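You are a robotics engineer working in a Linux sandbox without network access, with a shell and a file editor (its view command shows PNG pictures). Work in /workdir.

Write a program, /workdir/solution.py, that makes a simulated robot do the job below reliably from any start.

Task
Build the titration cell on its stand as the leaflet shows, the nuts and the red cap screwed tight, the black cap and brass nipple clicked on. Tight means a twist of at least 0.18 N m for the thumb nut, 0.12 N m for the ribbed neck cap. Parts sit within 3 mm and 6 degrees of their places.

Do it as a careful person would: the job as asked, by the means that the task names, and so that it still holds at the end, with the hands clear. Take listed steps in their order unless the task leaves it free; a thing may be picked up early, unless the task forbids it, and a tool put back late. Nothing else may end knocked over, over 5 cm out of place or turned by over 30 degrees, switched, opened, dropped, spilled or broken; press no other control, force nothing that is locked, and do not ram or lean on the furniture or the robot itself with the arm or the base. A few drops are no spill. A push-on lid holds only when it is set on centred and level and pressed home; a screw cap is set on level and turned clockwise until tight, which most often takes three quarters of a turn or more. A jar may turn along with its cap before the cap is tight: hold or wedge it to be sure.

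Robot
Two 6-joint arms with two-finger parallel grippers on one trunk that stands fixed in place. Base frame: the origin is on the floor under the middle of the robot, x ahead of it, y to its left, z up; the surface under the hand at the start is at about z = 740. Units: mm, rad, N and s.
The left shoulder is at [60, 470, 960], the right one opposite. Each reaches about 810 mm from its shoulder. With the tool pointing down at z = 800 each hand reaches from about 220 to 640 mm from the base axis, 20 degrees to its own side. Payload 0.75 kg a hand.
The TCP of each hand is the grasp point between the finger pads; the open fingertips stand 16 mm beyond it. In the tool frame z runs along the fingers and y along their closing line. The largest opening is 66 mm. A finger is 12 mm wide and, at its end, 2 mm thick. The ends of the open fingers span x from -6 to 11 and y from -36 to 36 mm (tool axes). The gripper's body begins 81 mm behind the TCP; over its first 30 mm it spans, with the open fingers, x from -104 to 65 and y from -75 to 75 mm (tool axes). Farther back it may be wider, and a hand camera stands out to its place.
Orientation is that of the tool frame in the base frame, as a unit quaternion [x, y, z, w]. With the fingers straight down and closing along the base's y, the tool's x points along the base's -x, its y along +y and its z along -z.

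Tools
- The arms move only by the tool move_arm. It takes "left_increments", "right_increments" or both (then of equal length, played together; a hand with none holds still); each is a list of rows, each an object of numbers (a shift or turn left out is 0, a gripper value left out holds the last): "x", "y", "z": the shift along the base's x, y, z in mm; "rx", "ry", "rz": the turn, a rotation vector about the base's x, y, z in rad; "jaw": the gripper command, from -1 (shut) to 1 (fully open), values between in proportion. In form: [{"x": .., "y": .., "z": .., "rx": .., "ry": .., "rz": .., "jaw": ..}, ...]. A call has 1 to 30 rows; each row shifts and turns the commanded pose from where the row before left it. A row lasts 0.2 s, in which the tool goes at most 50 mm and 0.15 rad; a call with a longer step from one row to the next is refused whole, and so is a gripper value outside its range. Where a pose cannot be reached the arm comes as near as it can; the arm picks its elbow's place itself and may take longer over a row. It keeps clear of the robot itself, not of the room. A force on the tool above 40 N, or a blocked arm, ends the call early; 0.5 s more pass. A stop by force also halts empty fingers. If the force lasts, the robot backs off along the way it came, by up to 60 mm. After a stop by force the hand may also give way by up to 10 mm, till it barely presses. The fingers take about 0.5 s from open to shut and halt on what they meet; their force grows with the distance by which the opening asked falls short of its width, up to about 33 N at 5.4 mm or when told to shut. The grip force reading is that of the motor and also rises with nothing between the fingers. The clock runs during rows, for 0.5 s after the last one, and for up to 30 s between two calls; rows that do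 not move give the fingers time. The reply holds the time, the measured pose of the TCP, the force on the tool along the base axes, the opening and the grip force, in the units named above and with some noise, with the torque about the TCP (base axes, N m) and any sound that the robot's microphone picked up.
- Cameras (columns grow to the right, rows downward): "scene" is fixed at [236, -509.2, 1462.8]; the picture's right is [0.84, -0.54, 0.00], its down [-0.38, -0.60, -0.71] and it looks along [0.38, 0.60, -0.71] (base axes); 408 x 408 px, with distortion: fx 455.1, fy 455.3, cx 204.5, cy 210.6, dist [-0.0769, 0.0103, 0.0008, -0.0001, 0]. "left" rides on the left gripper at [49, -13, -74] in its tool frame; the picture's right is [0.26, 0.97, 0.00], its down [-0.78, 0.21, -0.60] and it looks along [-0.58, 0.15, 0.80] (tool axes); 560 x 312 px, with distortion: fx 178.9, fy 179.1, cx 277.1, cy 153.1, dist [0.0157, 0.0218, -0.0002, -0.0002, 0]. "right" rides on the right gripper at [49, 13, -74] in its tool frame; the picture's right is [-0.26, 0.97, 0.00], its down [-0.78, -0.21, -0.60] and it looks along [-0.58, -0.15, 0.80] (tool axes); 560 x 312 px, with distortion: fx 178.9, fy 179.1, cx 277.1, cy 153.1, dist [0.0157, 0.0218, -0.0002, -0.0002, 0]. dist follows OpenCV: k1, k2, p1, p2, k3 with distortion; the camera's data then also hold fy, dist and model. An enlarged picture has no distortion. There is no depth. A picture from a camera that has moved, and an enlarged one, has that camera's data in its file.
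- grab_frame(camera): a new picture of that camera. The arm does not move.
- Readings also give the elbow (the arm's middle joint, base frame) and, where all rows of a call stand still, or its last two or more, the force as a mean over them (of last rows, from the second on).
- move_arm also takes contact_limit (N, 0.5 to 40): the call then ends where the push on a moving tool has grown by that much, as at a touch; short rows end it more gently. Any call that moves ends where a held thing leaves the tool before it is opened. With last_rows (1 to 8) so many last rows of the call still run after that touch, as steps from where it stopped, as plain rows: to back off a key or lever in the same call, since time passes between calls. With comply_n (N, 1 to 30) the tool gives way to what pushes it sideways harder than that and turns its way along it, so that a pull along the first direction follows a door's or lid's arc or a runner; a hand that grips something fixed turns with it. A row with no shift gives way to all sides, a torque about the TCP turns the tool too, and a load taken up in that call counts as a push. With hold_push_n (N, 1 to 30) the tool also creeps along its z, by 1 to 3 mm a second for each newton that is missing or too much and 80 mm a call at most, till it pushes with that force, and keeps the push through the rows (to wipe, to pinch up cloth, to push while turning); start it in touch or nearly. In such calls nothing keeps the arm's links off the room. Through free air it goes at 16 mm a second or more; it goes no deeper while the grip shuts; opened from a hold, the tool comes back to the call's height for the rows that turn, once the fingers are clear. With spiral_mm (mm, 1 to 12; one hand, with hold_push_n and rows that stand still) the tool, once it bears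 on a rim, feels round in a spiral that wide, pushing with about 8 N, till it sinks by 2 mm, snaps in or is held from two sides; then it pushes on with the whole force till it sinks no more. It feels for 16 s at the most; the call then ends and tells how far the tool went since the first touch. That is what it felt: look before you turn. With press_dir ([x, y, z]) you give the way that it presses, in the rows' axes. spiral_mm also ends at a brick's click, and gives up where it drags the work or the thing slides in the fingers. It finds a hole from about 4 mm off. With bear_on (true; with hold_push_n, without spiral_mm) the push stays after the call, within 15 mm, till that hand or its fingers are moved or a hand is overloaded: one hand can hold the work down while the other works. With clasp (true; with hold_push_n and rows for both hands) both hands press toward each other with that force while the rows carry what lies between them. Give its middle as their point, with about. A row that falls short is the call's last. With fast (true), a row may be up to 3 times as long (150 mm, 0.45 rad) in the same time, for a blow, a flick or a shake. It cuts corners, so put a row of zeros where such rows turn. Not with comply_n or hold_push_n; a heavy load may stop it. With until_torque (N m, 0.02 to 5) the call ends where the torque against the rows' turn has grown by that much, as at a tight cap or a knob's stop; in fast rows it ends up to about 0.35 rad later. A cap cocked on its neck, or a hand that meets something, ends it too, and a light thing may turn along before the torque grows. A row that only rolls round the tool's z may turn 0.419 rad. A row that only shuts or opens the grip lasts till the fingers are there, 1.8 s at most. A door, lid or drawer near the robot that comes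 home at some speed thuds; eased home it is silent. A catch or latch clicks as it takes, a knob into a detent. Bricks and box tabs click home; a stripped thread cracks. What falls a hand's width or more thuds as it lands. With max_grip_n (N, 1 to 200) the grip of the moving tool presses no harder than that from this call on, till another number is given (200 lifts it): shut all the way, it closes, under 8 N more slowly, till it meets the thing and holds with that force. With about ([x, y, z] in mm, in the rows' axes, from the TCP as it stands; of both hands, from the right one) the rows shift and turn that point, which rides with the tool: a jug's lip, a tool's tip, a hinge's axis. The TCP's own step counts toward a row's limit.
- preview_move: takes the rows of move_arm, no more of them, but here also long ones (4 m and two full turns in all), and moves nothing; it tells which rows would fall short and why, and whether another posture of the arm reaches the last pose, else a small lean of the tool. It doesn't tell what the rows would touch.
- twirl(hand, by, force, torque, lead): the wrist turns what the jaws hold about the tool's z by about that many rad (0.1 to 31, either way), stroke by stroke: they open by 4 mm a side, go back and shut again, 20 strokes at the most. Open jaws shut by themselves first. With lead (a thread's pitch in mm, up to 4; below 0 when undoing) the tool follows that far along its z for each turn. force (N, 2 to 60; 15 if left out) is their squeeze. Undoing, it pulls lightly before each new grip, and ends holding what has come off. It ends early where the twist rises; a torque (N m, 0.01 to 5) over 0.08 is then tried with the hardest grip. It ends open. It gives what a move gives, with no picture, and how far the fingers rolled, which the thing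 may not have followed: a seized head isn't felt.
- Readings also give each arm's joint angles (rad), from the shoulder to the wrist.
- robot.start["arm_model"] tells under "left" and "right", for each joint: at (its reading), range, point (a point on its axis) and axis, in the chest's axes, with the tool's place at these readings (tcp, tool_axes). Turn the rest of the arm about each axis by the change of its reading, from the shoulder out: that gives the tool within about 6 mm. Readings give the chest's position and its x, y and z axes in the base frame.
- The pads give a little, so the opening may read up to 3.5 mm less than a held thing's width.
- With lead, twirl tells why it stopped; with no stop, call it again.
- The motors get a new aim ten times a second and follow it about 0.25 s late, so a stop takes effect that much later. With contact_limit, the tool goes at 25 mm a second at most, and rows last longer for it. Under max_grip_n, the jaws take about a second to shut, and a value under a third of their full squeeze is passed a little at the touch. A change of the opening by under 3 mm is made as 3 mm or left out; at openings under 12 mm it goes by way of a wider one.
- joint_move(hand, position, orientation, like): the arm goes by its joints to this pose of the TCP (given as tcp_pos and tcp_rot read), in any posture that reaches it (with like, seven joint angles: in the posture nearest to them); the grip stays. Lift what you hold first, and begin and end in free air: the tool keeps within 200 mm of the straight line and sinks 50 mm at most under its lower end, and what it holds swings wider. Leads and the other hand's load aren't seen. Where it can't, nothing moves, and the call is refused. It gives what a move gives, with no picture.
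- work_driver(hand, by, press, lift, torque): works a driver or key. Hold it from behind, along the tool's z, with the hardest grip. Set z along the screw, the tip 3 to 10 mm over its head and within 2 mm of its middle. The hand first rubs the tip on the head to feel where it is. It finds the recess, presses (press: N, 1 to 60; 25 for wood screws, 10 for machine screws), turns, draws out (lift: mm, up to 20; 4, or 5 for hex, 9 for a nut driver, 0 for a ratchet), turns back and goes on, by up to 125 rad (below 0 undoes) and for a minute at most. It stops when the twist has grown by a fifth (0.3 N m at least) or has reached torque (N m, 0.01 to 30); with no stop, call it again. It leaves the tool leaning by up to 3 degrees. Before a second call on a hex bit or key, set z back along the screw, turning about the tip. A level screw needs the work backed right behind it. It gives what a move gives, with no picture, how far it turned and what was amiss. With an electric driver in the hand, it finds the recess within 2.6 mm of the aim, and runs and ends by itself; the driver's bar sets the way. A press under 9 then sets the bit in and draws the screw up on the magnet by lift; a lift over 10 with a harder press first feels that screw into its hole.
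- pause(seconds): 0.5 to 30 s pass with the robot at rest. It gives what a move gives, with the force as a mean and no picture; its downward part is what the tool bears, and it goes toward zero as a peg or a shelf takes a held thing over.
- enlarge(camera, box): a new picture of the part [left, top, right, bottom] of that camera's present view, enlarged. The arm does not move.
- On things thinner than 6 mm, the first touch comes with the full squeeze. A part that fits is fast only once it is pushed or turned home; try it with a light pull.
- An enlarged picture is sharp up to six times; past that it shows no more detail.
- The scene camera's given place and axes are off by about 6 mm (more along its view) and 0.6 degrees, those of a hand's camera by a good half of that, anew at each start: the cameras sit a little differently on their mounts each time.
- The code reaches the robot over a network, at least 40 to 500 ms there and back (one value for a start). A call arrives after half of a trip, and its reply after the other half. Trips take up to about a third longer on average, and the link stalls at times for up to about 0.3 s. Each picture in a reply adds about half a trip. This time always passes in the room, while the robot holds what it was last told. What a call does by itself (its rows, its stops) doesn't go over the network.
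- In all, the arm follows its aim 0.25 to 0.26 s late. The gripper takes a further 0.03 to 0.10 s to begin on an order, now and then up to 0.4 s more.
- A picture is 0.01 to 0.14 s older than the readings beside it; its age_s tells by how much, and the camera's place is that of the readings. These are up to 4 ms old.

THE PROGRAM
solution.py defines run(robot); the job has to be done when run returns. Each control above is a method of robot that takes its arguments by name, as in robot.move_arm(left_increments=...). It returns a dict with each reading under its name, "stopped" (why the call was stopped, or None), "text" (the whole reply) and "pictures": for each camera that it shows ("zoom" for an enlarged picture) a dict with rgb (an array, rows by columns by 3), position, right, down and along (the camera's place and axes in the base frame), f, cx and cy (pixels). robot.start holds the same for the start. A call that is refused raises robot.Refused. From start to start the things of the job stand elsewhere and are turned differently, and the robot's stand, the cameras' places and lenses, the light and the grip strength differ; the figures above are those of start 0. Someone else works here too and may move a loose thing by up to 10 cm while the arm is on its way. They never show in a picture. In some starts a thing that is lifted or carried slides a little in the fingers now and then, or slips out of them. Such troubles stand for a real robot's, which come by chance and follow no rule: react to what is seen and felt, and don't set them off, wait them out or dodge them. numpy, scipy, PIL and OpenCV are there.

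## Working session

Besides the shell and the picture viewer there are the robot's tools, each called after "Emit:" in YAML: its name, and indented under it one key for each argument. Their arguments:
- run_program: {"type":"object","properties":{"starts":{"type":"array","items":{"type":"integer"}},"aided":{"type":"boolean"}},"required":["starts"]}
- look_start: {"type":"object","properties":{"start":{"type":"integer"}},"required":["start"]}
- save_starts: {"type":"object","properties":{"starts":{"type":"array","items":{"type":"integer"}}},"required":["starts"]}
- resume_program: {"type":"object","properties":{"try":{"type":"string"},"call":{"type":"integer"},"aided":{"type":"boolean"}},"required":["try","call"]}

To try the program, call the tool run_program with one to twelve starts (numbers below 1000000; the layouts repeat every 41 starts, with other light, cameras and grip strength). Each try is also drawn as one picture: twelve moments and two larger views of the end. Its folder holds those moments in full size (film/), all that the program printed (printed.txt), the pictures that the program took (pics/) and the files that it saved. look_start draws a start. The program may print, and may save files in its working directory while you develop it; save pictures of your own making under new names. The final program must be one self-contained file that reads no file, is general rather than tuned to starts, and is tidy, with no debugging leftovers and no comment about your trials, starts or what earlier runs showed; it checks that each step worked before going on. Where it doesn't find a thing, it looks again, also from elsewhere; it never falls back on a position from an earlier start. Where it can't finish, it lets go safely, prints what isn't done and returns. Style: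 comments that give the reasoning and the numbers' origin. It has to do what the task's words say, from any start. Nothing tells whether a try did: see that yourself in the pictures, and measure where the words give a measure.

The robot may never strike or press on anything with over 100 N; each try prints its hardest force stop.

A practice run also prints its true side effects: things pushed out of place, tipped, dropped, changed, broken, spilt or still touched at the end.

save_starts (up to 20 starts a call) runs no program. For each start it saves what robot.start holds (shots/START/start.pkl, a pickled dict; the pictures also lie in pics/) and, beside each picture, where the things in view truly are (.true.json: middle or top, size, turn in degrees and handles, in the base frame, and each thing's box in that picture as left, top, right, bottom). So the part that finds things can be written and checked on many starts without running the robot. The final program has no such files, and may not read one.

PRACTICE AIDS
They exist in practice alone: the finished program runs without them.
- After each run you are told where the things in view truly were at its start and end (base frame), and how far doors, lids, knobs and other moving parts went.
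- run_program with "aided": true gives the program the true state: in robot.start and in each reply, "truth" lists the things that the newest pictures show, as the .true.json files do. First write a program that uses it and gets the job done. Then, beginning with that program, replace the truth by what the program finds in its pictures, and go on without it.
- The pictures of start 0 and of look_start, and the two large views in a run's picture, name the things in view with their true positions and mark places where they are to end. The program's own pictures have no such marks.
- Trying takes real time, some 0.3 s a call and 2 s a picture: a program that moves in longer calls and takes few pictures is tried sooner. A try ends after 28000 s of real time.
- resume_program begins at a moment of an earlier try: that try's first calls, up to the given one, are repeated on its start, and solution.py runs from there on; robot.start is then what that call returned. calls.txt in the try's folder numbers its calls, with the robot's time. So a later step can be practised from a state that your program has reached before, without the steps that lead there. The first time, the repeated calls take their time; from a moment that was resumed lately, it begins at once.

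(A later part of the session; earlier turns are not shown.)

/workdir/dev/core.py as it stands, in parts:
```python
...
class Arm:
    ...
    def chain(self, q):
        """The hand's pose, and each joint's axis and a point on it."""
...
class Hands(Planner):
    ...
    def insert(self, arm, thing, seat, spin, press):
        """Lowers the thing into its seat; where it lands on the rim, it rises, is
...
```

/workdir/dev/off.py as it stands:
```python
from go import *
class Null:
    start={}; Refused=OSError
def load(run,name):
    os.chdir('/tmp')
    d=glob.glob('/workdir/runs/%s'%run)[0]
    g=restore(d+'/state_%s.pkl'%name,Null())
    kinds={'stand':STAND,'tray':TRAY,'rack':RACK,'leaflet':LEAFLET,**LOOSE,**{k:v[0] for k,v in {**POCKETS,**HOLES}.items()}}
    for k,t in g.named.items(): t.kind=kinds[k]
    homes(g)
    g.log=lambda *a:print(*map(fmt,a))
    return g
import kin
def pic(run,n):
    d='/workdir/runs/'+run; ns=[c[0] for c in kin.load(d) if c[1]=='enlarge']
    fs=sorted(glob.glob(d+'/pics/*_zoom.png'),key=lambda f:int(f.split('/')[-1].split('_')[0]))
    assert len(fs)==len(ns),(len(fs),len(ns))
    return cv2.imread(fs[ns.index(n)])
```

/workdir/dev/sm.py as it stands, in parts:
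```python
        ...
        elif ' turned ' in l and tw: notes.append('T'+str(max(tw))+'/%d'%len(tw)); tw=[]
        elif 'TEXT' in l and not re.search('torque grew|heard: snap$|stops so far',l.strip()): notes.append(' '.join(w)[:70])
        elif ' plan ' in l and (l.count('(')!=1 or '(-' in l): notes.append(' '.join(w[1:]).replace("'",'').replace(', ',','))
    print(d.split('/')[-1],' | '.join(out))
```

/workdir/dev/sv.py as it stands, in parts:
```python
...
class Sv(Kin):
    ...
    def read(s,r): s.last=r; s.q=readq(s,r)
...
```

Emit:
run_program:
  starts: [0,4,13,14,15,16,17,18]

```text
start 0: the program ran to its end; ended at 1910 s after 1134 calls; force stops 0; side effects: none; picture: runs/045_start0/film.png
truly, at the start (base frame, mm): cell stand middle [466.0, 80.0, 813.0], turned -92.0 degrees; cell cup middle [625.0, 138.0, 777.0], turned -81.0 degrees; cell gasket middle [417.0, 219.0, 745.0], turned -93.0 degrees; cell head middle [359.0, 355.0, 754.0], turned -86.0 degrees; spacer middle [514.0, -58.0, 784.0], turned -90.0 degrees; spacer middle [514.0, -113.0, 784.0], turned -90.0 degrees; small stir bar middle [514.0, -168.0, 756.0], turned -90.0 degrees; joint sleeve middle [459.0, -58.0, 754.0], turned -90.0 degrees; joint sleeve middle [459.0, -113.0, 754.0], turned -90.0 degrees; joint sleeve middle [459.0, -168.0, 754.0], turned -90.0 degrees; septum plug middle [459.0, -223.0, 751.0], turned -90.0 degrees; generator electrode middle [653.0, -80.0, 806.0], turned -90.0 degrees; indicator electrode middle [653.0, -180.0, 810.0], turned -90.0 degrees; gas inlet middle [653.0, -30.0, 807.0], turned -90.0 degrees; bead tube middle [653.0, -130.0, 848.0], turned -90.0 degrees; vent stopper middle [514.0, -223.0, 754.0], turned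 -90.0 degrees
truly, at the end (base frame, mm): cell stand middle [380.0, 84.0, 813.0], turned -89.0 degrees; cell cup middle [380.0, 84.0, 817.0], turned -78.0 degrees; cell gasket middle [381.0, 84.0, 854.0], turned -110.0 degrees; cell head middle [380.0, 83.0, 873.0], turned -89.0 degrees; spacer middle [380.0, 29.0, 820.0], turned -74.0 degrees; small stir bar middle [380.0, 85.0, 788.0], turned 1.0 degrees; joint sleeve middle [397.0, 68.0, 872.0], turned -134.0 degrees; joint sleeve middle [396.0, 101.0, 872.0], turned -104.0 degrees; joint sleeve middle [363.0, 99.0, 872.0], turned -98.0 degrees; septum plug middle [363.0, 67.0, 886.0], turned -22.0 degrees; generator electrode middle [397.0, 101.0, 859.0], turned -64.0 degrees; indicator electrode middle [397.0, 68.0, 862.0], turned -82.0 degrees; gas inlet middle [364.0, 99.0, 859.0], turned -116.0 degrees; bead tube middle [397.0, 101.0, 928.0], turned -59.0 degrees; vent stopper middle [397.0, 101.0, 959.0], turned -19.0 degrees; thumb nut middle [381.0, 29.0, 881.0], turned 180.0 degrees
ALL DONE

start 4: the program ran to its end; ended at 903 s after 562 calls; force stops 0; side effects: none; picture: runs/045_start4/film.png
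truly, at the start (base frame, mm): cell stand middle [462.0, 99.0, 813.0], turned -81.0 degrees; cell cup middle [654.0, 102.0, 777.0], turned -84.0 degrees; cell gasket middle [465.0, 248.0, 745.0], turned -93.0 degrees; cell head middle [472.0, 398.0, 754.0], turned -74.0 degrees; spacer middle [366.0, -95.0, 784.0], turned -54.0 degrees; spacer middle [398.0, -140.0, 784.0], turned -54.0 degrees; small stir bar middle [430.0, -185.0, 756.0], turned -54.0 degrees; joint sleeve middle [321.0, -127.0, 754.0], turned -54.0 degrees; joint sleeve middle [353.0, -172.0, 754.0], turned -54.0 degrees; joint sleeve middle [385.0, -217.0, 754.0], turned -54.0 degrees; septum plug middle [418.0, -261.0, 751.0], turned -54.0 degrees; generator electrode middle [602.0, -193.0, 806.0], turned -92.0 degrees; indicator electrode middle [598.0, -293.0, 810.0], turned -92.0 degrees; gas inlet middle [603.0, -143.0, 807.0], turned -92.0 degrees; bead tube middle [600.0, -243.0, 848.0], turned -92.0 degrees; vent stopper middle [462.0, -229.0, 754.0], turned -54.0 degrees
truly, at the end (base frame, mm): cell stand middle [392.0, 94.0, 813.0], turned -86.0 degrees; cell cup middle [392.0, 94.0, 817.0], turned -171.0 degrees; cell gasket middle [392.0, 93.0, 854.0], turned -109.0 degrees; cell head middle [393.0, 93.0, 873.0], turned -86.0 degrees; spacer middle [388.0, 148.0, 820.0], turned -35.0 degrees; spacer middle [397.0, 39.0, 820.0], turned -2.0 degrees; small stir bar middle [392.0, 95.0, 788.0], turned -175.0 degrees; joint sleeve middle [321.0, -128.0, 754.0], turned -54.0 degrees; joint sleeve middle [353.0, -172.0, 754.0], turned -54.0 degrees; joint sleeve middle [385.0, -217.0, 754.0], turned -54.0 degrees; septum plug middle [378.0, 76.0, 886.0], turned 30.0 degrees;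 generator electrode middle [602.0, -193.0, 806.0], turned -92.0 degrees; indicator electrode middle [598.0, -293.0, 810.0], turned -92.0 degrees; gas inlet middle [603.0, -143.0, 807.0], turned -92.0 degrees; bead tube middle [600.0, -243.0, 848.0], turned -92.0 degrees; vent stopper middle [461.0, -230.0, 754.0], turned -54.0 degrees
FAILED after ['septum'] Trouble('no hand can bring the red cap to its place')

start 13: the program ran to its end; ended at 1613 s after 1062 calls; force stops 0; side effects: none; picture: runs/045_start13/film.png
truly, at the start (base frame, mm): cell stand middle [501.0, 68.0, 813.0], turned -110.0 degrees; cell cup middle [650.0, 174.0, 777.0], turned -82.0 degrees; cell gasket middle [394.0, 240.0, 745.0], turned -97.0 degrees; cell head middle [363.0, 391.0, 754.0], turned -79.0 degrees; spacer middle [443.0, -77.0, 784.0], turned -73.0 degrees; spacer middle [459.0, -129.0, 784.0], turned -73.0 degrees; small stir bar middle [475.0, -182.0, 756.0], turned -73.0 degrees; joint sleeve middle [390.0, -93.0, 754.0], turned -73.0 degrees; joint sleeve middle [407.0, -145.0, 754.0], turned -73.0 degrees; joint sleeve middle [423.0, -198.0, 754.0], turned -73.0 degrees; septum plug middle [439.0, -250.0, 751.0], turned -73.0 degrees; generator electrode middle [661.0, -170.0, 806.0], turned -94.0 degrees; indicator electrode middle [654.0, -270.0, 810.0], turned -94.0 degrees; gas inlet middle [664.0, -121.0, 807.0], turned -94.0 degrees; bead tube middle [657.0, -220.0, 848.0], turned -94.0 degrees; vent stopper middle [491.0, -234.0, 754.0], turned -73.0 degrees
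truly, at the end (base frame, mm): cell stand middle [426.0, 92.0, 813.0], turned -110.0 degrees; cell cup middle [427.0, 92.0, 817.0], turned -79.0 degrees; cell gasket middle [427.0, 92.0, 854.0], turned -105.0 degrees; cell head middle [427.0, 92.0, 873.0], turned -110.0 degrees; spacer middle [445.0, 144.0, 820.0], turned -98.0 degrees; spacer middle [407.0, 41.0, 820.0], turned -19.0 degrees; small stir bar middle [428.0, 90.0, 788.0], turned 157.0 degrees; joint sleeve middle [436.0, 70.0, 872.0], turned -33.0 degrees; joint sleeve middle [448.0, 102.0, 872.0], turned -138.0 degrees; joint sleeve middle [417.0, 113.0, 872.0], turned -95.0 degrees; septum plug middle [405.0, 82.0, 886.0], turned -101.0 degrees; generator electrode middle [448.0, 102.0, 859.0], turned -48.0 degrees; indicator electrode middle [436.0, 70.0, 862.0], turned -73.0 degrees; gas inlet middle [418.0, 113.0, 859.0], turned -65.0 degrees; bead tube middle [449.0, 102.0, 928.0], turned -85.0 degrees; vent stopper middle [448.0, 102.0, 959.0], turned -101.0 degrees
ALL DONE

start 14: the program ran to its end; ended at 485 s after 261 calls; force stops 0; side effects: none; picture: runs/045_start14/film.png
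truly, at the start (base frame, mm): cell stand middle [472.0, 69.0, 813.0], turned -114.0 degrees; cell cup middle [653.0, 122.0, 777.0], turned -54.0 degrees; cell gasket middle [474.0, 234.0, 745.0], turned -83.0 degrees; cell head middle [422.0, 389.0, 754.0], turned -111.0 degrees; spacer middle [551.0, -109.0, 784.0], turned -90.0 degrees; spacer middle [552.0, -164.0, 784.0], turned -90.0 degrees; small stir bar middle [552.0, -219.0, 756.0], turned -90.0 degrees; joint sleeve middle [496.0, -109.0, 754.0], turned -90.0 degrees; joint sleeve middle [497.0, -164.0, 754.0], turned -90.0 degrees; joint sleeve middle [497.0, -219.0, 754.0], turned -90.0 degrees; septum plug middle [497.0, -274.0, 751.0], turned -90.0 degrees; generator electrode middle [651.0, -110.0, 806.0], turned -83.0 degrees; indicator electrode middle [664.0, -209.0, 810.0], turned -83.0 degrees; gas inlet middle [645.0, -60.0, 807.0], turned -83.0 degrees; bead tube middle [657.0, -159.0, 848.0], turned -83.0 degrees; vent stopper middle [552.0, -274.0, 754.0], turned -90.0 degrees
truly, at the end (base frame, mm): cell stand middle [413.0, 98.0, 813.0], turned -118.0 degrees; cell cup middle [414.0, 98.0, 817.0], turned -95.0 degrees; cell gasket middle [474.0, 234.0, 745.0], turned -83.0 degrees; cell head middle [422.0, 389.0, 754.0], turned -111.0 degrees; spacer middle [438.0, 147.0, 820.0], turned -28.0 degrees; spacer middle [387.0, 50.0, 820.0], turned -50.0 degrees; small stir bar middle [332.0, -4.0, 744.0], turned 61.0 degrees; joint sleeve middle [496.0, -110.0, 754.0], turned -90.0 degrees; joint sleeve middle [496.0, -165.0, 754.0], turned -90.0 degrees; joint sleeve middle [497.0, -220.0, 754.0], turned -90.0 degrees; septum plug middle [497.0, -275.0, 751.0], turned -90.0 degrees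; generator electrode middle [651.0, -110.0, 806.0], turned -83.0 degrees; indicator electrode middle [664.0, -209.0, 810.0], turned -83.0 degrees; gas inlet middle [645.0, -60.0, 807.0], turned -83.0 degrees; bead tube middle [657.0, -159.0, 848.0], turned -83.0 degrees; vent stopper middle [552.0, -274.0, 754.0], turned -90.0 degrees
FAILED after ['cup'] ValueError('need at least one array to concatenate')

start 15: the program ran to its end; ended at 649 s after 402 calls; force stops 0; side effects: none; picture: runs/045_start15/film.png
truly, at the start (base frame, mm): cell stand middle [441.0, 78.0, 813.0], turned -87.0 degrees; cell cup middle [631.0, 237.0, 777.0], turned -86.0 degrees; cell gasket middle [389.0, 232.0, 745.0], turned -93.0 degrees; cell head middle [396.0, 368.0, 754.0], turned -98.0 degrees; spacer middle [383.0, -81.0, 784.0], turned -70.0 degrees; spacer middle [402.0, -133.0, 784.0], turned -70.0 degrees; small stir bar middle [421.0, -184.0, 756.0], turned -70.0 degrees; joint sleeve middle [331.0, -101.0, 754.0], turned -70.0 degrees; joint sleeve middle [351.0, -152.0, 754.0], turned -70.0 degrees; joint sleeve middle [370.0, -204.0, 754.0], turned -70.0 degrees; septum plug middle [389.0, -255.0, 751.0], turned -70.0 degrees; generator electrode middle [610.0, -72.0, 806.0], turned -70.0 degrees; indicator electrode middle [645.0, -165.0, 810.0], turned -70.0 degrees; gas inlet middle [593.0, -25.0, 807.0], turned -70.0 degrees; bead tube middle [627.0, -119.0, 848.0], turned -70.0 degrees; vent stopper middle [441.0, -236.0, 754.0], turned -70.0 degrees
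truly, at the end (base frame, mm): cell stand middle [408.0, 98.0, 813.0], turned -96.0 degrees; cell cup middle [409.0, 98.0, 817.0], turned -69.0 degrees; cell gasket middle [408.0, 98.0, 854.0], turned -104.0 degrees; cell head middle [331.0, 367.0, 754.0], turned -92.0 degrees; spacer middle [413.0, 152.0, 820.0], turned -51.0 degrees; spacer middle [403.0, 44.0, 820.0], turned -98.0 degrees; small stir bar middle [409.0, 99.0, 788.0], turned 175.0 degrees; joint sleeve middle [331.0, -100.0, 754.0], turned -70.0 degrees; joint sleeve middle [350.0, -152.0, 754.0], turned -70.0 degrees; joint sleeve middle [369.0, -204.0, 754.0], turned -70.0 degrees; septum plug middle [388.0, -255.0, 751.0], turned -70.0 degrees; generator electrode middle [610.0, -72.0, 806.0], turned -70.0 degrees; indicator electrode middle [645.0, -165.0, 810.0], turned -70.0 degrees; gas inlet middle [593.0, -25.0, 807.0], turned -70.0 degrees; bead tube middle [627.0, -119.0, 848.0], turned -70.0 degrees; vent stopper middle [440.0, -236.0, 754.0], turned -70.0 degrees
FAILED after ['gasket'] Trouble('the head is nowhere to be seen')

start 16: the program ran to its end; ended at 1680 s after 1180 calls; force stops 0; side effects: none; picture: runs/045_start16/film.png
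truly, at the start (base frame, mm): cell stand middle [492.0, 90.0, 813.0], turned -107.0 degrees; cell cup middle [641.0, 249.0, 777.0], turned -97.0 degrees; cell gasket middle [445.0, 234.0, 745.0], turned -92.0 degrees; cell head middle [442.0, 372.0, 754.0], turned -120.0 degrees; spacer middle [543.0, -54.0, 784.0], turned -89.0 degrees; spacer middle [544.0, -109.0, 784.0], turned -89.0 degrees; small stir bar middle [545.0, -164.0, 756.0], turned -89.0 degrees; joint sleeve middle [488.0, -56.0, 754.0], turned -89.0 degrees; joint sleeve middle [489.0, -111.0, 754.0], turned -89.0 degrees; joint sleeve middle [490.0, -166.0, 754.0], turned -89.0 degrees; septum plug middle [492.0, -221.0, 751.0], turned -89.0 degrees; generator electrode middle [665.0, -141.0, 806.0], turned -99.0 degrees; indicator electrode middle [649.0, -240.0, 810.0], turned -99.0 degrees; gas inlet middle [672.0, -92.0, 807.0], turned -99.0 degrees; bead tube middle [657.0, -190.0, 848.0], turned -99.0 degrees; vent stopper middle [547.0, -219.0, 754.0], turned -89.0 degrees
truly, at the end (base frame, mm): cell stand middle [379.0, 75.0, 813.0], turned -104.0 degrees; cell cup middle [380.0, 75.0, 817.0], turned -124.0 degrees; cell gasket middle [381.0, 74.0, 854.0], turned -111.0 degrees; cell head middle [380.0, 74.0, 873.0], turned -104.0 degrees; spacer middle [366.0, 22.0, 820.0], turned -68.0 degrees; small stir bar middle [381.0, 75.0, 788.0], turned -14.0 degrees; joint sleeve middle [392.0, 54.0, 872.0], turned -149.0 degrees; joint sleeve middle [401.0, 87.0, 872.0], turned -120.0 degrees; joint sleeve middle [368.0, 94.0, 872.0], turned -89.0 degrees; septum plug middle [360.0, 62.0, 886.0], turned -112.0 degrees; generator electrode middle [401.0, 87.0, 859.0], turned -3.0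 degrees; indicator electrode middle [392.0, 53.0, 862.0], turned -43.0 degrees; gas inlet middle [368.0, 94.0, 859.0], turned -67.0 degrees; bead tube middle [401.0, 87.0, 928.0], turned -65.0 degrees; vent stopper middle [401.0, 86.0, 959.0], turned -98.0 degrees; thumb nut middle [393.0, 128.0, 881.0], turned -134.0 degrees
ALL DONE

start 17: the program ran to its end; ended at 2012 s after 1162 calls; force stops 0; side effects: none; picture: runs/045_start17/film.png
truly, at the start (base frame, mm): cell stand middle [513.0, 78.0, 813.0], turned -92.0 degrees; cell cup middle [608.0, 243.0, 777.0], turned -78.0 degrees; cell gasket middle [332.0, 127.0, 745.0], turned -63.0 degrees; cell head middle [481.0, 365.0, 754.0], turned -83.0 degrees; spacer middle [503.0, -100.0, 784.0], turned -108.0 degrees; spacer middle [486.0, -153.0, 784.0], turned -108.0 degrees; small stir bar middle [469.0, -205.0, 756.0], turned -108.0 degrees; joint sleeve middle [451.0, -84.0, 754.0], turned -108.0 degrees; joint sleeve middle [434.0, -136.0, 754.0], turned -108.0 degrees; joint sleeve middle [417.0, -188.0, 754.0], turned -108.0 degrees; septum plug middle [400.0, -241.0, 751.0], turned -108.0 degrees; generator electrode middle [606.0, -142.0, 806.0], turned -78.0 degrees; indicator electrode middle [627.0, -240.0, 810.0], turned -78.0 degrees; gas inlet middle [595.0, -93.0, 807.0], turned -78.0 degrees; bead tube middle [616.0, -191.0, 848.0], turned -78.0 degrees; vent stopper middle [452.0, -257.0, 754.0], turned -108.0 degrees
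truly, at the end (base frame, mm): cell stand middle [411.0, 105.0, 813.0], turned -100.0 degrees; cell cup middle [411.0, 104.0, 817.0], turned -173.0 degrees; cell gasket middle [412.0, 104.0, 854.0], turned -53.0 degrees; cell head middle [411.0, 104.0, 873.0], turned -100.0 degrees; spacer middle [402.0, 51.0, 820.0], turned -48.0 degrees; joint sleeve middle [425.0, 86.0, 872.0], turned 155.0 degrees; joint sleeve middle [398.0, 123.0, 872.0], turned -102.0 degrees; septum plug middle [392.0, 91.0, 886.0], turned -28.0 degrees; generator electrode middle [432.0, 118.0, 859.0], turned -36.0 degrees; indicator electrode middle [425.0, 85.0, 862.0], turned 7.0 degrees; gas inlet middle [398.0, 123.0, 859.0], turned -26.0 degrees; bead tube middle [432.0, 118.0, 928.0], turned 5.0 degrees; vent stopper middle [432.0, 118.0, 959.0], turned -23.0 degrees; thumb nut middle [420.0, 159.0, 881.0], turned -132.0 degrees; thumb nut middle [401.0, 51.0, 881.0], turned 172.0 degrees; ribbed neck cap middle [392.0, 91.0, 887.0], turned 152.0 degrees
ALL DONE

start 18: the program ran to its end; ended at 581 s after 298 calls; force stops 0; side effects: none; picture: runs/045_start18/film.png
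truly, at the start (base frame, mm): cell stand middle [448.0, 64.0, 813.0], turned -84.0 degrees; cell cup middle [584.0, 106.0, 777.0], turned -70.0 degrees; cell gasket middle [361.0, 222.0, 745.0], turned -54.0 degrees; cell head middle [477.0, 392.0, 754.0], turned -113.0 degrees; spacer middle [496.0, -102.0, 784.0], turned -104.0 degrees; spacer middle [483.0, -156.0, 784.0], turned -104.0 degrees; small stir bar middle [470.0, -209.0, 756.0], turned -104.0 degrees; joint sleeve middle [443.0, -89.0, 754.0], turned -104.0 degrees; joint sleeve middle [430.0, -143.0, 754.0], turned -104.0 degrees; joint sleeve middle [417.0, -196.0, 754.0], turned -104.0 degrees; septum plug middle [404.0, -250.0, 751.0], turned -104.0 degrees; generator electrode middle [625.0, -98.0, 806.0], turned -102.0 degrees; indicator electrode middle [604.0, -196.0, 810.0], turned -102.0 degrees; gas inlet middle [635.0, -49.0, 807.0], turned -102.0 degrees; bead tube middle [615.0, -147.0, 848.0], turned -102.0 degrees; vent stopper middle [458.0, -263.0, 754.0], turned -104.0 degrees
truly, at the end (base frame, mm): cell stand middle [368.0, 31.0, 813.0], turned -82.0 degrees; cell cup middle [369.0, 30.0, 817.0], turned -78.0 degrees; cell gasket middle [361.0, 222.0, 745.0], turned -54.0 degrees; cell head middle [477.0, 392.0, 754.0], turned -113.0 degrees; spacer middle [360.0, 86.0, 820.0], turned -107.0 degrees; spacer middle [376.0, -23.0, 820.0], turned -83.0 degrees; small stir bar middle [309.0, -232.0, 744.0], turned 134.0 degrees; joint sleeve middle [441.0, -90.0, 754.0], turned -104.0 degrees; joint sleeve middle [428.0, -143.0, 754.0], turned -104.0 degrees; joint sleeve middle [415.0, -197.0, 754.0], turned -104.0 degrees; septum plug middle [402.0, -250.0, 751.0], turned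 -104.0 degrees; generator electrode middle [625.0, -98.0, 806.0], turned -102.0 degrees; indicator electrode middle [604.0, -196.0, 810.0], turned -102.0 degrees; gas inlet middle [635.0, -49.0, 807.0], turned -102.0 degrees; bead tube middle [615.0, -147.0, 848.0], turned -102.0 degrees; vent stopper middle [456.0, -263.0, 754.0], turned -104.0 degrees
FAILED after ['cup'] Trouble('no hand can bring the stir bar to its place')
```

```bash
cd /workdir; python3 dev/sm.py 045; for s in 4 14 15 18; do echo == $s; grep -v '^[0-9]*\.[0-9]* ' runs/045_start$s/log.txt | grep -v 'sink\|lower' | tail -32 | cut -c1-200; done
```

```text
045_start0 stir_bar@259(59) plan stir bar (0,right,57) (1,left,90); bar [-1.2 -0.1  7.5] 0.35 | head@347(57) 302 TEXT stopped in row 5 (left hand): the held thing left the tool; t; 303 LOST head it slipped out of the left hand | first_nut@457(110) T0.44/15 | second_nut@571(114) T0.43/17 | septum@634(63) 576 LOST septum it is not where it was | red_cap@706(72) T0.26/9 | second_sleeve@818(76) | gas_inlet@962(35) plan gas inlet (-1,right,50)
045_start4 stir_bar@259(59) plan stir bar (0,right,50) (2,left,90); bar [-0.5 -0.1  7.5] -0.95 | first_nut@420(98) T0.41/9 | second_nut@522(102) T0.43/9 | failed@560(0) plan red cap; 560 FAILED
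045_start13 stir_bar@263(61) plan stir bar (0,right,50) (2,left,90); 219 LOST stir bar the right arm has no free way; plan stir bar (7,right,52) (2,left,90); bar [1.7 1.7 7.5] -3.05 | first_nut@433(107) T0.37/14 | second_nut@554(121) T0.42/15 | red_cap@671(76) T0.28/8
045_start14 failed@258(67) plan stir bar (0,right,50) (1,left,90); 208 TEXT right hand out of reach, approached as far as the arm can: ro; 211 TEXT right hand out of reach, approached as far as the arm can: ro; 213 TEXT right hand out of reach, approached as far as the arm can: ro; 214 TEXT stopped (right hand): the arm was blocked (hand on the robot'; 215 TEXT right hand out of reach, approached as far as the arm can: ro; 216 TEXT stopped (right hand): the arm was blocked (hand on the robot'; 217 TEXT right hand out of reach, approached as far as the arm can: ro; 218 TEXT stopped (right hand): the arm was blocked (hand on the robot'; 219 TEXT right hand out of reach, approached as far as the arm can: ro; 220 TEXT stopped (right hand): the arm was blocked (hand on the robot'; 221 TEXT right hand out of reach, approached as far as the arm can: ro; 222 TEXT stopped (right hand): the arm was blocked (hand on the robot'; 223 TEXT right hand out of reach, approached as far as the arm can: ro; 224 TEXT stopped (right hand): the arm was blocked (hand on the robot'; 225 TEXT right hand out of reach, approached as far as the arm can: ro; 226 TEXT stopped (right hand): the arm was blocked (hand on the robot'; 227 TEXT right hand out of reach, approached as far as the arm can: ro; 228 TEXT stopped (right hand): the arm was blocked (hand on the robot'; 229 TEXT right hand out of reach, approached as far as the arm can: ro; 230 TEXT stopped (right hand): the arm was blocked (hand on the robot'; 231 TEXT right hand out of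 reach, approached as far as the arm can: ro; 232 TEXT stopped (right hand): the arm was blocked (hand on the robot'; 233 TEXT right hand out of reach, approached as far as the arm can: ro; 234 TEXT stopped (right hand): the arm was blocked (hand on the robot'; 235 TEXT right hand out of reach, approached as far as the arm can: ro; 236 TEXT stopped (right hand): the arm was blocked (hand on the robot'; 237 TEXT right hand out of reach, approached as far as the arm can: ro; 238 TEXT stopped (right hand): the arm was blocked (hand on the robot'; 239 TEXT right hand out of reach, approached as far as the arm can: ro; 240 TEXT stopped (right hand): the arm was blocked (hand on the robot'; 241 TEXT right hand out of reach, approached as far as the arm can: ro; 242 TEXT stopped (right hand): the arm was blocked (hand on the robot'; 245 LOST stir bar it is not where it was; 247 TEXT right hand out of reach, approached as far as the arm can: ro; 249 TEXT stopped in row 27 (right hand): the arm was blocked; the comm; 250 LOST stir bar the right arm was stopped on its way; 251 TEXT stopped in row 22 (right hand): the arm was blocked; the comm; 252 LOST stir bar the right arm was stopped on its way; 253 TEXT stopped in row 22 (right hand): the arm was blocked; the comm; 254 LOST stir bar the right arm was stopped on its way; 255 TEXT right hand out of reach, approached as far as the arm can: ro; 258 FAILED
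045_start15 stir_bar@239(55) plan stir bar (0,right,50) (2,left,90); bar [-0.1  0.1  7.5] 1.40 | gasket@299(60) 270 AGAIN gasket | failed@401(102) 304 LOST head it is not where it was; 401 FAILED
045_start16 stir_bar@264(69) plan stir bar (0,right,57) (2,left,90); 211 TEXT right hand out of reach, approached as far as the arm can: ro; 214 TEXT right hand out of reach, approached as far as the arm can: ro; 218 TEXT right hand out of reach, approached as far as the arm can: ro; 219 LOST stir bar the robot refused a move: it found no way there; not; plan stir bar (6,right,49) (-1,left,90); plan stir bar (-1,left,91); bar [-0.5  0.8  7.5] 0.64 | first_nut@429(99) T0.36/7 | second_nut@537(108) T0.42/13 | red_cap@731(152) T0.34/4 | second_sleeve@822(56) | nipple@1072(79)
045_start17 stir_bar@284(58) plan stir bar (-1,right,50) (2,left,90); bar [0.9 0.3 7.5] -1.02 | first_nut@464(116) T0.42/16 | second_nut@571(107) T0.39/14 | red_cap@674(73) T0.31/3 | first_sleeve@756(82) | third_sleeve@885(95) 803 LOST third sleeve the right hand cannot reach its goal; plan third sleeve (11,right,33) (7,left,0)
045_start18 failed@286(50) plan stir bar (0,right,50) (-5,right,100); plan stir bar (-5,right,80) (4,right,80) (0,left,90); 279 TEXT right hand out of reach, approached as far as the arm can: ro; 280 LOST stir bar the robot refused a move: it found no way there; not; plan stir bar; 286 FAILED
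== 4
538 SAVED septum_over call 538
560 SEATED septum [-0.1  0.4  0.2] 1.02
560 SAVED septum call 560
560 plan red cap
560 FAILED Traceback (most recent call last):
  File "/workdir/dev/go.py", line 34, in go
    try: g.work(); print('ALL DONE')
         ~~~~~~^^
  File "/workdir/dev/go.py", line 18, in work
    s.fit_part(*step); s.done.append(step[1]); s.save(step[1])
    ~~~~~~~~~~^^^^^^^
  File "/workdir/dev/core.py", line 2050, in fit_part
    self.persist(thing, seat, lambda: do(thing, seat, *more))
    ~~~~~~~~~~~~^^^^^^^^^^^^^^^^^^^^^^^^^^^^^^^^^^^^^^^^^^^^^
  File "/workdir/dev/core.py", line 1927, in persist
    if step():
       ~~~~^^
  File "/workdir/dev/core.py", line 2050, in <lambda>
    self.persist(thing, seat, lambda: do(thing, seat, *more))
                                      ~~^^^^^^^^^^^^^^^^^^^^
  File "/workdir/dev/core.py", line 1786, in screw_on
    if not self.place(thing, seat, seat.entry - 2.5):
           ~~~~~~~~~~^^^^^^^^^^^^^^^^^^^^^^^^^^^^^^^
  File "/workdir/dev/core.py", line 1746, in place
    arm = self.fetch(thing, [seat]).arm
          ~~~~~~~~~~^^^^^^^^^^^^^^^
  File "/workdir/dev/core.py", line 1722, in fetch
    raise Trouble("no hand can bring the %s to its place" % thing.name)
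core.Trouble: no hand can bring the red cap to its place

560 SAVED failed call 560
562 cpu 52.48
== 14
    ~~~~~~~~~~~~^^^^^^^^^^^^^^^^^^^^^^^^^^^^^^^^^^^^^^^^^^^^^
  File "/workdir/dev/core.py", line 1925, in persist
    self.recover(thing, seat)
    ~~~~~~~~~~~~^^^^^^^^^^^^^
  File "/workdir/dev/core.py", line 1899, in recover
    self.confirm(self.named["stand"])
    ~~~~~~~~~~~~^^^^^^^^^^^^^^^^^^^^^
  File "/workdir/dev/core.py", line 1878, in confirm
    if not sum(self.fit(view, *[t for t in self.family(thing) if t in self.things]) for view in views):
           ~~~^^^^^^^^^^^^^^^^^^^^^^^^^^^^^^^^^^^^^^^^^^^^^^^^^^^^^^^^^^^^^^^^^^^^^^^^^^^^^^^^^^^^^^^^
  File "/workdir/dev/core.py", line 1878, in <genexpr>
    if not sum(self.fit(view, *[t for t in self.family(thing) if t in self.things]) for view in views):
               ~~~~~~~~^^^^^^^^^^^^^^^^^^^^^^^^^^^^^^^^^^^^^^^^^^^^^^^^^^^^^^^^^^^^
  File "/workdir/dev/core.py", line 1245, in fit
    fit = Fit(view, things, self.blockers(view, things)).run()
          ~~~^^^^^^^^^^^^^^^^^^^^^^^^^^^^^^^^^^^^^^^^^^^
  File "/workdir/dev/core.py", line 976, in __init__
    self.A = np.vstack([thing.jacobian(body.middle) - view.camera.jacobian(body.middle)
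             ~~~~~~~~~^^^^^^^^^^^^^^^^^^^^^^^^^^^^^^^^^^^^^^^^^^^^^^^^^^^^^^^^^^^^^^^^^
                        for thing, body in zip(things, self.bodies)])
                        ^^^^^^^^^^^^^^^^^^^^^^^^^^^^^^^^^^^^^^^^^^^^^
    return _nx.concatenate(arrs, 0, dtype=dtype, casting=casting)
           ~~~~~~~~~~~~~~~^^^^^^^^^^^^^^^^^^^^^^^^^^^^^^^^^^^^^^^
ValueError: need at least one array to concatenate

258 SAVED failed call 258
259 TEXT stops so far: 18
260 TEXT stops so far: 19
260 TEXT stopped in row 22 (right hand): the arm was blocked; the commanded pose is now the measured one
261 TEXT stops so far: 19
261 cpu 38.61
== 15
386 find head 0.00 None
388 find head 0.00 None
390 find head 0.00 None
392 find head 0.00 None
393 find head 0.00 None
395 find head 0.00 None
397 find head 0.00 None
397 find head 0.00 None
399 find head 0.00 None
401 find head 0.00 None
401 FAILED Traceback (most recent call last):
  File "/workdir/dev/go.py", line 34, in go
    try: g.work(); print('ALL DONE')
         ~~~~~~^^
  File "/workdir/dev/go.py", line 18, in work
    s.fit_part(*step); s.done.append(step[1]); s.save(step[1])
    ~~~~~~~~~~^^^^^^^
  File "/workdir/dev/core.py", line 2050, in fit_part
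    self.persist(thing, seat, lambda: do(thing, seat, *more))
    ~~~~~~~~~~~~^^^^^^^^^^^^^^^^^^^^^^^^^^^^^^^^^^^^^^^^^^^^^
  File "/workdir/dev/core.py", line 1925, in persist
    self.recover(thing, seat)
    ~~~~~~~~~~~~^^^^^^^^^^^^^
  File "/workdir/dev/core.py", line 1917, in recover
    self.find(thing, fallen=True)
    ~~~~~~~~~^^^^^^^^^^^^^^^^^^^^
  File "/workdir/dev/core.py", line 1359, in find
    raise Trouble("the %s is nowhere to be seen" % thing.name)
core.Trouble: the head is nowhere to be seen

401 SAVED failed call 401
402 cpu 47.90
== 18
248 lifted 6.90 [ 4.1  1.3 -4.3]
259 plan stir bar (-5, 'right', 80) (4, 'right', 80) (0, 'left', 90)
269 grasped stir bar 7.10 8.90 [ 0.4  1.2 -0. ] [-3.3 -3.7  1.2]
270 lifted 7.10 [ 1.2  0.7 -2.5]
279 TEXT right hand out of reach, approached as far as the arm can: row 1 (row 1: the arm would meet the robot's body; short by 4.0 mm and 0.017 rad)
280 LOST stir bar the robot refused a move: it found no way there; nothing moved
286 plan stir bar
286 FAILED Traceback (most recent call last):
  File "/workdir/dev/go.py", line 34, in go
    try: g.work(); print('ALL DONE')
         ~~~~~~^^
  File "/workdir/dev/go.py", line 18, in work
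    s.fit_part(*step); s.done.append(step[1]); s.save(step[1])
    ~~~~~~~~~~^^^^^^^
  File "/workdir/dev/core.py", line 2050, in fit_part
    self.persist(thing, seat, lambda: do(thing, seat, *more))
    ~~~~~~~~~~~~^^^^^^^^^^^^^^^^^^^^^^^^^^^^^^^^^^^^^^^^^^^^^
  File "/workdir/dev/core.py", line 1927, in persist
    if step():
       ~~~~^^
  File "/workdir/dev/core.py", line 2050, in <lambda>
    self.persist(thing, seat, lambda: do(thing, seat, *more))
                                      ~~^^^^^^^^^^^^^^^^^^^^
  File "/workdir/dev/core.py", line 2003, in lay_in
    way = self.fetch(bar, [Seat(cup, seat.at + drop * EZ - R[:, 2] * bar.kind.top / 2, seat.entry + 4 - drop, R,
                                keyed=True, play=4) for R in turns])
  File "/workdir/dev/core.py", line 1722, in fetch
    raise Trouble("no hand can bring the %s to its place" % thing.name)
core.Trouble: no hand can bring the stir bar to its place

286 SAVED failed call 286
298 cpu 66.11
```

```bash
cd /workdir; python3 - <<'EOF'
s=open('dev/sm.py').read()
s=s.replace("""notes.append(' '.join(w)[:70])
        elif ' plan""","""notes.append(' '.join(w)[:70]) if sum('TEXT' in x for x in notes)<2 else None
        elif ' plan""")
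open('dev/sm.py','w').write(s)
EOF
for s in 14 16 18 13; do grep -h 'TEXT' runs/045_start$s/log.txt | grep -v 'torque grew\|heard: snap$\|stops so far' | head -5 | cut -c1-330; done; sed -n 1,40p dev/kin.py | cut -c1-160
```

```text
208 TEXT right hand out of reach, approached as far as the arm can: row 17 (row 17: the arm would meet the robot's body; short by 11.0 mm and 0.0 rad)
211 TEXT right hand out of reach, approached as far as the arm can: row 1 (row 1: the arm would meet the robot's body; short by 9.0 mm and 0.0 rad)
213 TEXT right hand out of reach, approached as far as the arm can: row 1 (row 1: the arm would meet the robot's body; short by 12.0 mm and 0.017 rad)
214 TEXT stopped (right hand): the arm was blocked (hand on the robot's body); the commanded pose is now the measured one
215 TEXT right hand out of reach, approached as far as the arm can: row 1 (row 1: the arm would meet the robot's body; short by 4.0 mm and 0.0 rad)
211 TEXT right hand out of reach, approached as far as the arm can: row 13 (row 13: the arm would meet the robot's body; short by 5.0 mm and 0.0 rad)
214 TEXT right hand out of reach, approached as far as the arm can: row 1 (row 1: the arm would meet the robot's body; short by 10.0 mm and 0.0 rad)
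218 TEXT right hand out of reach, approached as far as the arm can: row 1 (row 1: the arm would meet the robot's body; short by 20.0 mm and 0.035 rad)
279 TEXT right hand out of reach, approached as far as the arm can: row 1 (row 1: the arm would meet the robot's body; short by 4.0 mm and 0.017 rad)
import numpy as np, pickle
from scipy.spatial.transform import Rotation as Rot
def rx(a): c,s=np.cos(a),np.sin(a); return np.array([[1,0,0],[0,c,-s],[0,s,c]])
def ry(a): c,s=np.cos(a),np.sin(a); return np.array([[c,0,s],[0,1,0],[-s,0,c]])
def rz(a): c,s=np.cos(a),np.sin(a); return np.array([[c,-s,0],[s,c,0],[0,0,1]])
UP=305.85; FORE=300.0; HAND=199.8; BEND=0.19597
EZ=np.array([0,0,1.])
def wrap(a): return (a+np.pi)%(2*np.pi)-np.pi
class Kin:
    def __init__(s,side,start):
        s.side=side; s.s=1 if side=='right' else -1
        m=start['arm_model'][side]
        s.S=np.array(m['point'][1])+start['chest position']
        s.q0=np.delete(m['at'],2); s.lim=np.delete(m['range'],2,0)
    def fk(s,q,full=False):
        A=rz(s.s*q[0]); E=s.S+A@ry(q[1]+BEND)@EZ*UP
        B=A@ry(q[1]+q[2]); W=E+B@EZ*FORE
        C=B@rz(s.s*q[3]); R=C@ry(q[4])@rz(s.s*q[5]); p=W+R[:,2]*HAND
        if not full: return p,R
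        ax=np.array([s.s*EZ,A[:,1],A[:,1],s.s*B[:,2],C[:,1],s.s*R[:,2]])
        pt=np.array([s.S,s.S,E,W,W,W])
        J=np.vstack([np.cross(ax,p-pt).T,ax.T])
        return p,R,J,E,W
    def ik(s,p,R,near=None):
        W=p-R[:,2]*HAND-s.S; r=np.hypot(W[0],W[1]); d=np.linalg.norm(W)
        c=(d*d-UP*UP-FORE*FORE)/(2*UP*FORE)
        if c>0.9995: return None
        e=np.arccos(c); az=np.arctan2(W[1],W[0])
        a=np.arctan2(r,W[2])-np.arctan2(FORE*np.sin(e),UP+FORE*np.cos(e))
        M=(rz(az)@ry(a+e)).T@R
        q5=np.arccos(np.clip(M[2,2],-1,1)); q4=np.arctan2(M[1,2],M[0,2]); q6=np.arctan2(M[2,1],-M[2,0])
        q=np.array([s.s*az,a-BEND,e+BEND,s.s*q4,q5,s.s*q6])
        if abs(q[3])>np.pi/2: q[3]=wrap(q[3]+np.pi); q[4]=-q[4]; q[5]=wrap(q[5]+np.pi)
        return q
def tool(az,tilt,roll=0.):
    """fingers pointing down, swung out by tilt toward azimuth az"""
    return rz(az)@ry(np.pi-tilt)@rz(roll)
class Log:
    def __init__(s,robot):
        s.r=robot; s.start=robot.start; s.Refused=robot.Refused; s.n=0; s.f=open('log.pkl','wb'); s.note={}
```

```bash
cd /workdir; sed -n 40,70p dev/kin.py | cut -c1-200; cat > /tmp/b.py <<'EOF'
import sys; sys.path.insert(0,'/workdir/dev')
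from off import *
for st,ns in ((14,(208,211,213,214,230)),(16,(211,214,218)),(18,(278,279))):
    L={c[0]:c for c in kin.load('/workdir/runs/045_start%d'%st)}
    g=load('045_start%d'%st,'cup'); a=g.right
    for n in ns:
        r=L[n][3]; q=np.delete(r['right_joint angles'],2); p,R,ax,pv=a.chain(q)
        P=np.vstack([PALM_SKIN])@R.T+p
        print(st,n,'tcp',p,'z',R[:,2]*10,'x',R[:,0]*10,'wrist',pv[3],'elbow',pv[2],'q',q*100,'minx',P[P[:,0].argmin()])
EOF
python3 /tmp/b.py
```

```text
        s.r=robot; s.start=robot.start; s.Refused=robot.Refused; s.n=0; s.f=open('log.pkl','wb'); s.note={}
        s.dump('start',{},robot.start)
    def dump(s,name,k,r):
        d={a:b for a,b in r.items() if a not in('pictures',)}
        d['pictures']={c:{a:b for a,b in p.items() if a!='rgb'} for c,p in r.get('pictures',{}).items()}
        pickle.dump((s.n,name,k,d,dict(s.note)),s.f); s.f.flush()
    def __getattr__(s,name):
        def f(**k):
            s.n+=1
            r=getattr(s.r,name)(**k); s.dump(name,k,r); return r
        return f
def load(d):
    f=open(d+'/log.pkl','rb'); o=[]
    while True:
        try: o.append(pickle.load(f))
        except EOFError: return o
class Arm(Kin):
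    def __init__(s,robot,side):
        super().__init__(side,robot.start); s.r=robot; s.qc=s.q0.copy(); s.last=robot.start
    def rows(s,qs):
        out=[]; p0,R0=s.fk(s.qc)
        for q in qs:
            p,R=s.fk(q); d=p-p0; w=Rot.from_matrix(R@R0.T).as_rotvec()
            out.append(dict(zip(('x','y','z','rx','ry','rz'),map(float,np.r_[d,w])))); p0,R0=p,R
        s.qc=np.array(qs[-1]); return out
    def play(s,qs,jaw=None,**k):
        for i in range(0,len(qs),30):
            rows=s.rows(qs[i:i+30])
            if jaw is not None: rows[0]['jaw']=jaw
            s.r.note[s.side+'_qc']=s.qc.copy()
            s.last=s.r.move_arm(**{s.side+'_increments':rows},**k)
14 208 tcp [316.  -18.5 816.3] z [ 5.  -3.3 -8. ] x [ 7.  -3.9  6. ] wrist [215.7  48.3 975.7] elbow [ 137.6 -211.5 1103.8] q [ 127.9   88.5  112.7  -62.7  138.8 -114. ] minx [152.7  46.1 874.5]
14 211 tcp [317.  -17.1 815.3] z [ 5.1 -3.3 -8. ] x [ 7.  -3.8  6. ] wrist [215.7  48.3 974.6] elbow [ 137.7 -211.2 1103.3] q [ 127.9   88.7  112.7  -63.2  137.9 -114.1] minx [153.1  46.1 873.2]
14 213 tcp [318.7 -14.7 815.8] z [ 5.1 -3.2 -8. ] x [ 7.  -3.8  6. ] wrist [215.8  48.7 974.9] elbow [ 137.8 -211.1 1103. ] q [ 127.9   88.8  112.4  -63.9  137.  -114.8] minx [153.7  46.  873.2]
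14 214 tcp [319.2 -14.  815.3] z [ 5.2 -3.2 -8. ] x [ 7.  -3.8  6. ] wrist [215.9  49.  974.3] elbow [ 137.8 -210.8 1102.4] q [ 127.9   89.   112.2  -64.1  136.8 -114.8] minx [153.9  46.3 872.6]
14 230 tcp [322.2  -8.  815.7] z [ 5.4 -2.8 -7.9] x [ 6.6 -4.3  6.1] wrist [213.5  48.4 973.5] elbow [ 136.7 -210.9 1103.3] q [ 128.3   88.7  113.1  -66.8  133.2 -106.5] minx [156.3  53.9 869.1]
16 211 tcp [286.5 -21.2 806.5] z [ 3.7 -4.6 -8. ] x [ 4.5 -6.7  5.9] wrist [212.   71.3 967.1] elbow [ 136.5 -197.6 1076.5] q [129.7  98.4  96.  -50.6 159.9 -78.7] minx [159.9 100.6 864.1]
16 214 tcp [286.8 -20.6 803.5] z [ 3.7 -4.6 -8. ] x [ 4.4 -6.7  5.9] wrist [212.1  71.5 964.3] elbow [ 136.7 -197.  1074.8] q [129.7  99.   95.8 -50.6 159.3 -78.2] minx [160.1 101.3 861.3]
16 218 tcp [287.8 -23.5 760.7] z [ 3.6 -4.6 -8.1] x [ 4.5 -6.7  5.9] wrist [215.3  68.5 922.5] elbow [ 140.6 -190.4 1054.4] q [129.  106.1  96.5 -49.7 152.2 -76.1] minx [161.6  97.9 820.3]
18 278 tcp [283.8 -50.7 762.8] z [ 2.   0.3 -9.8] x [ 9.8 -0.3  2. ] wrist [243.2 -55.9 958.4] elbow [ 153.4 -258.8 1160.3] q [ 115.4   66.   164.9  -26.2   74.2 -177.5] minx [150.8 -81.5 887.7]
18 279 tcp [284.7 -49.7 762.6] z [ 2.1  0.3 -9.8] x [ 9.8 -0.3  2.1] wrist [243.2 -55.9 957.9] elbow [ 153.5 -258.6 1160. ] q [ 115.4   66.1  164.9  -26.7   73.5 -177.2] minx [151.2 -81.3 886.7]
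```

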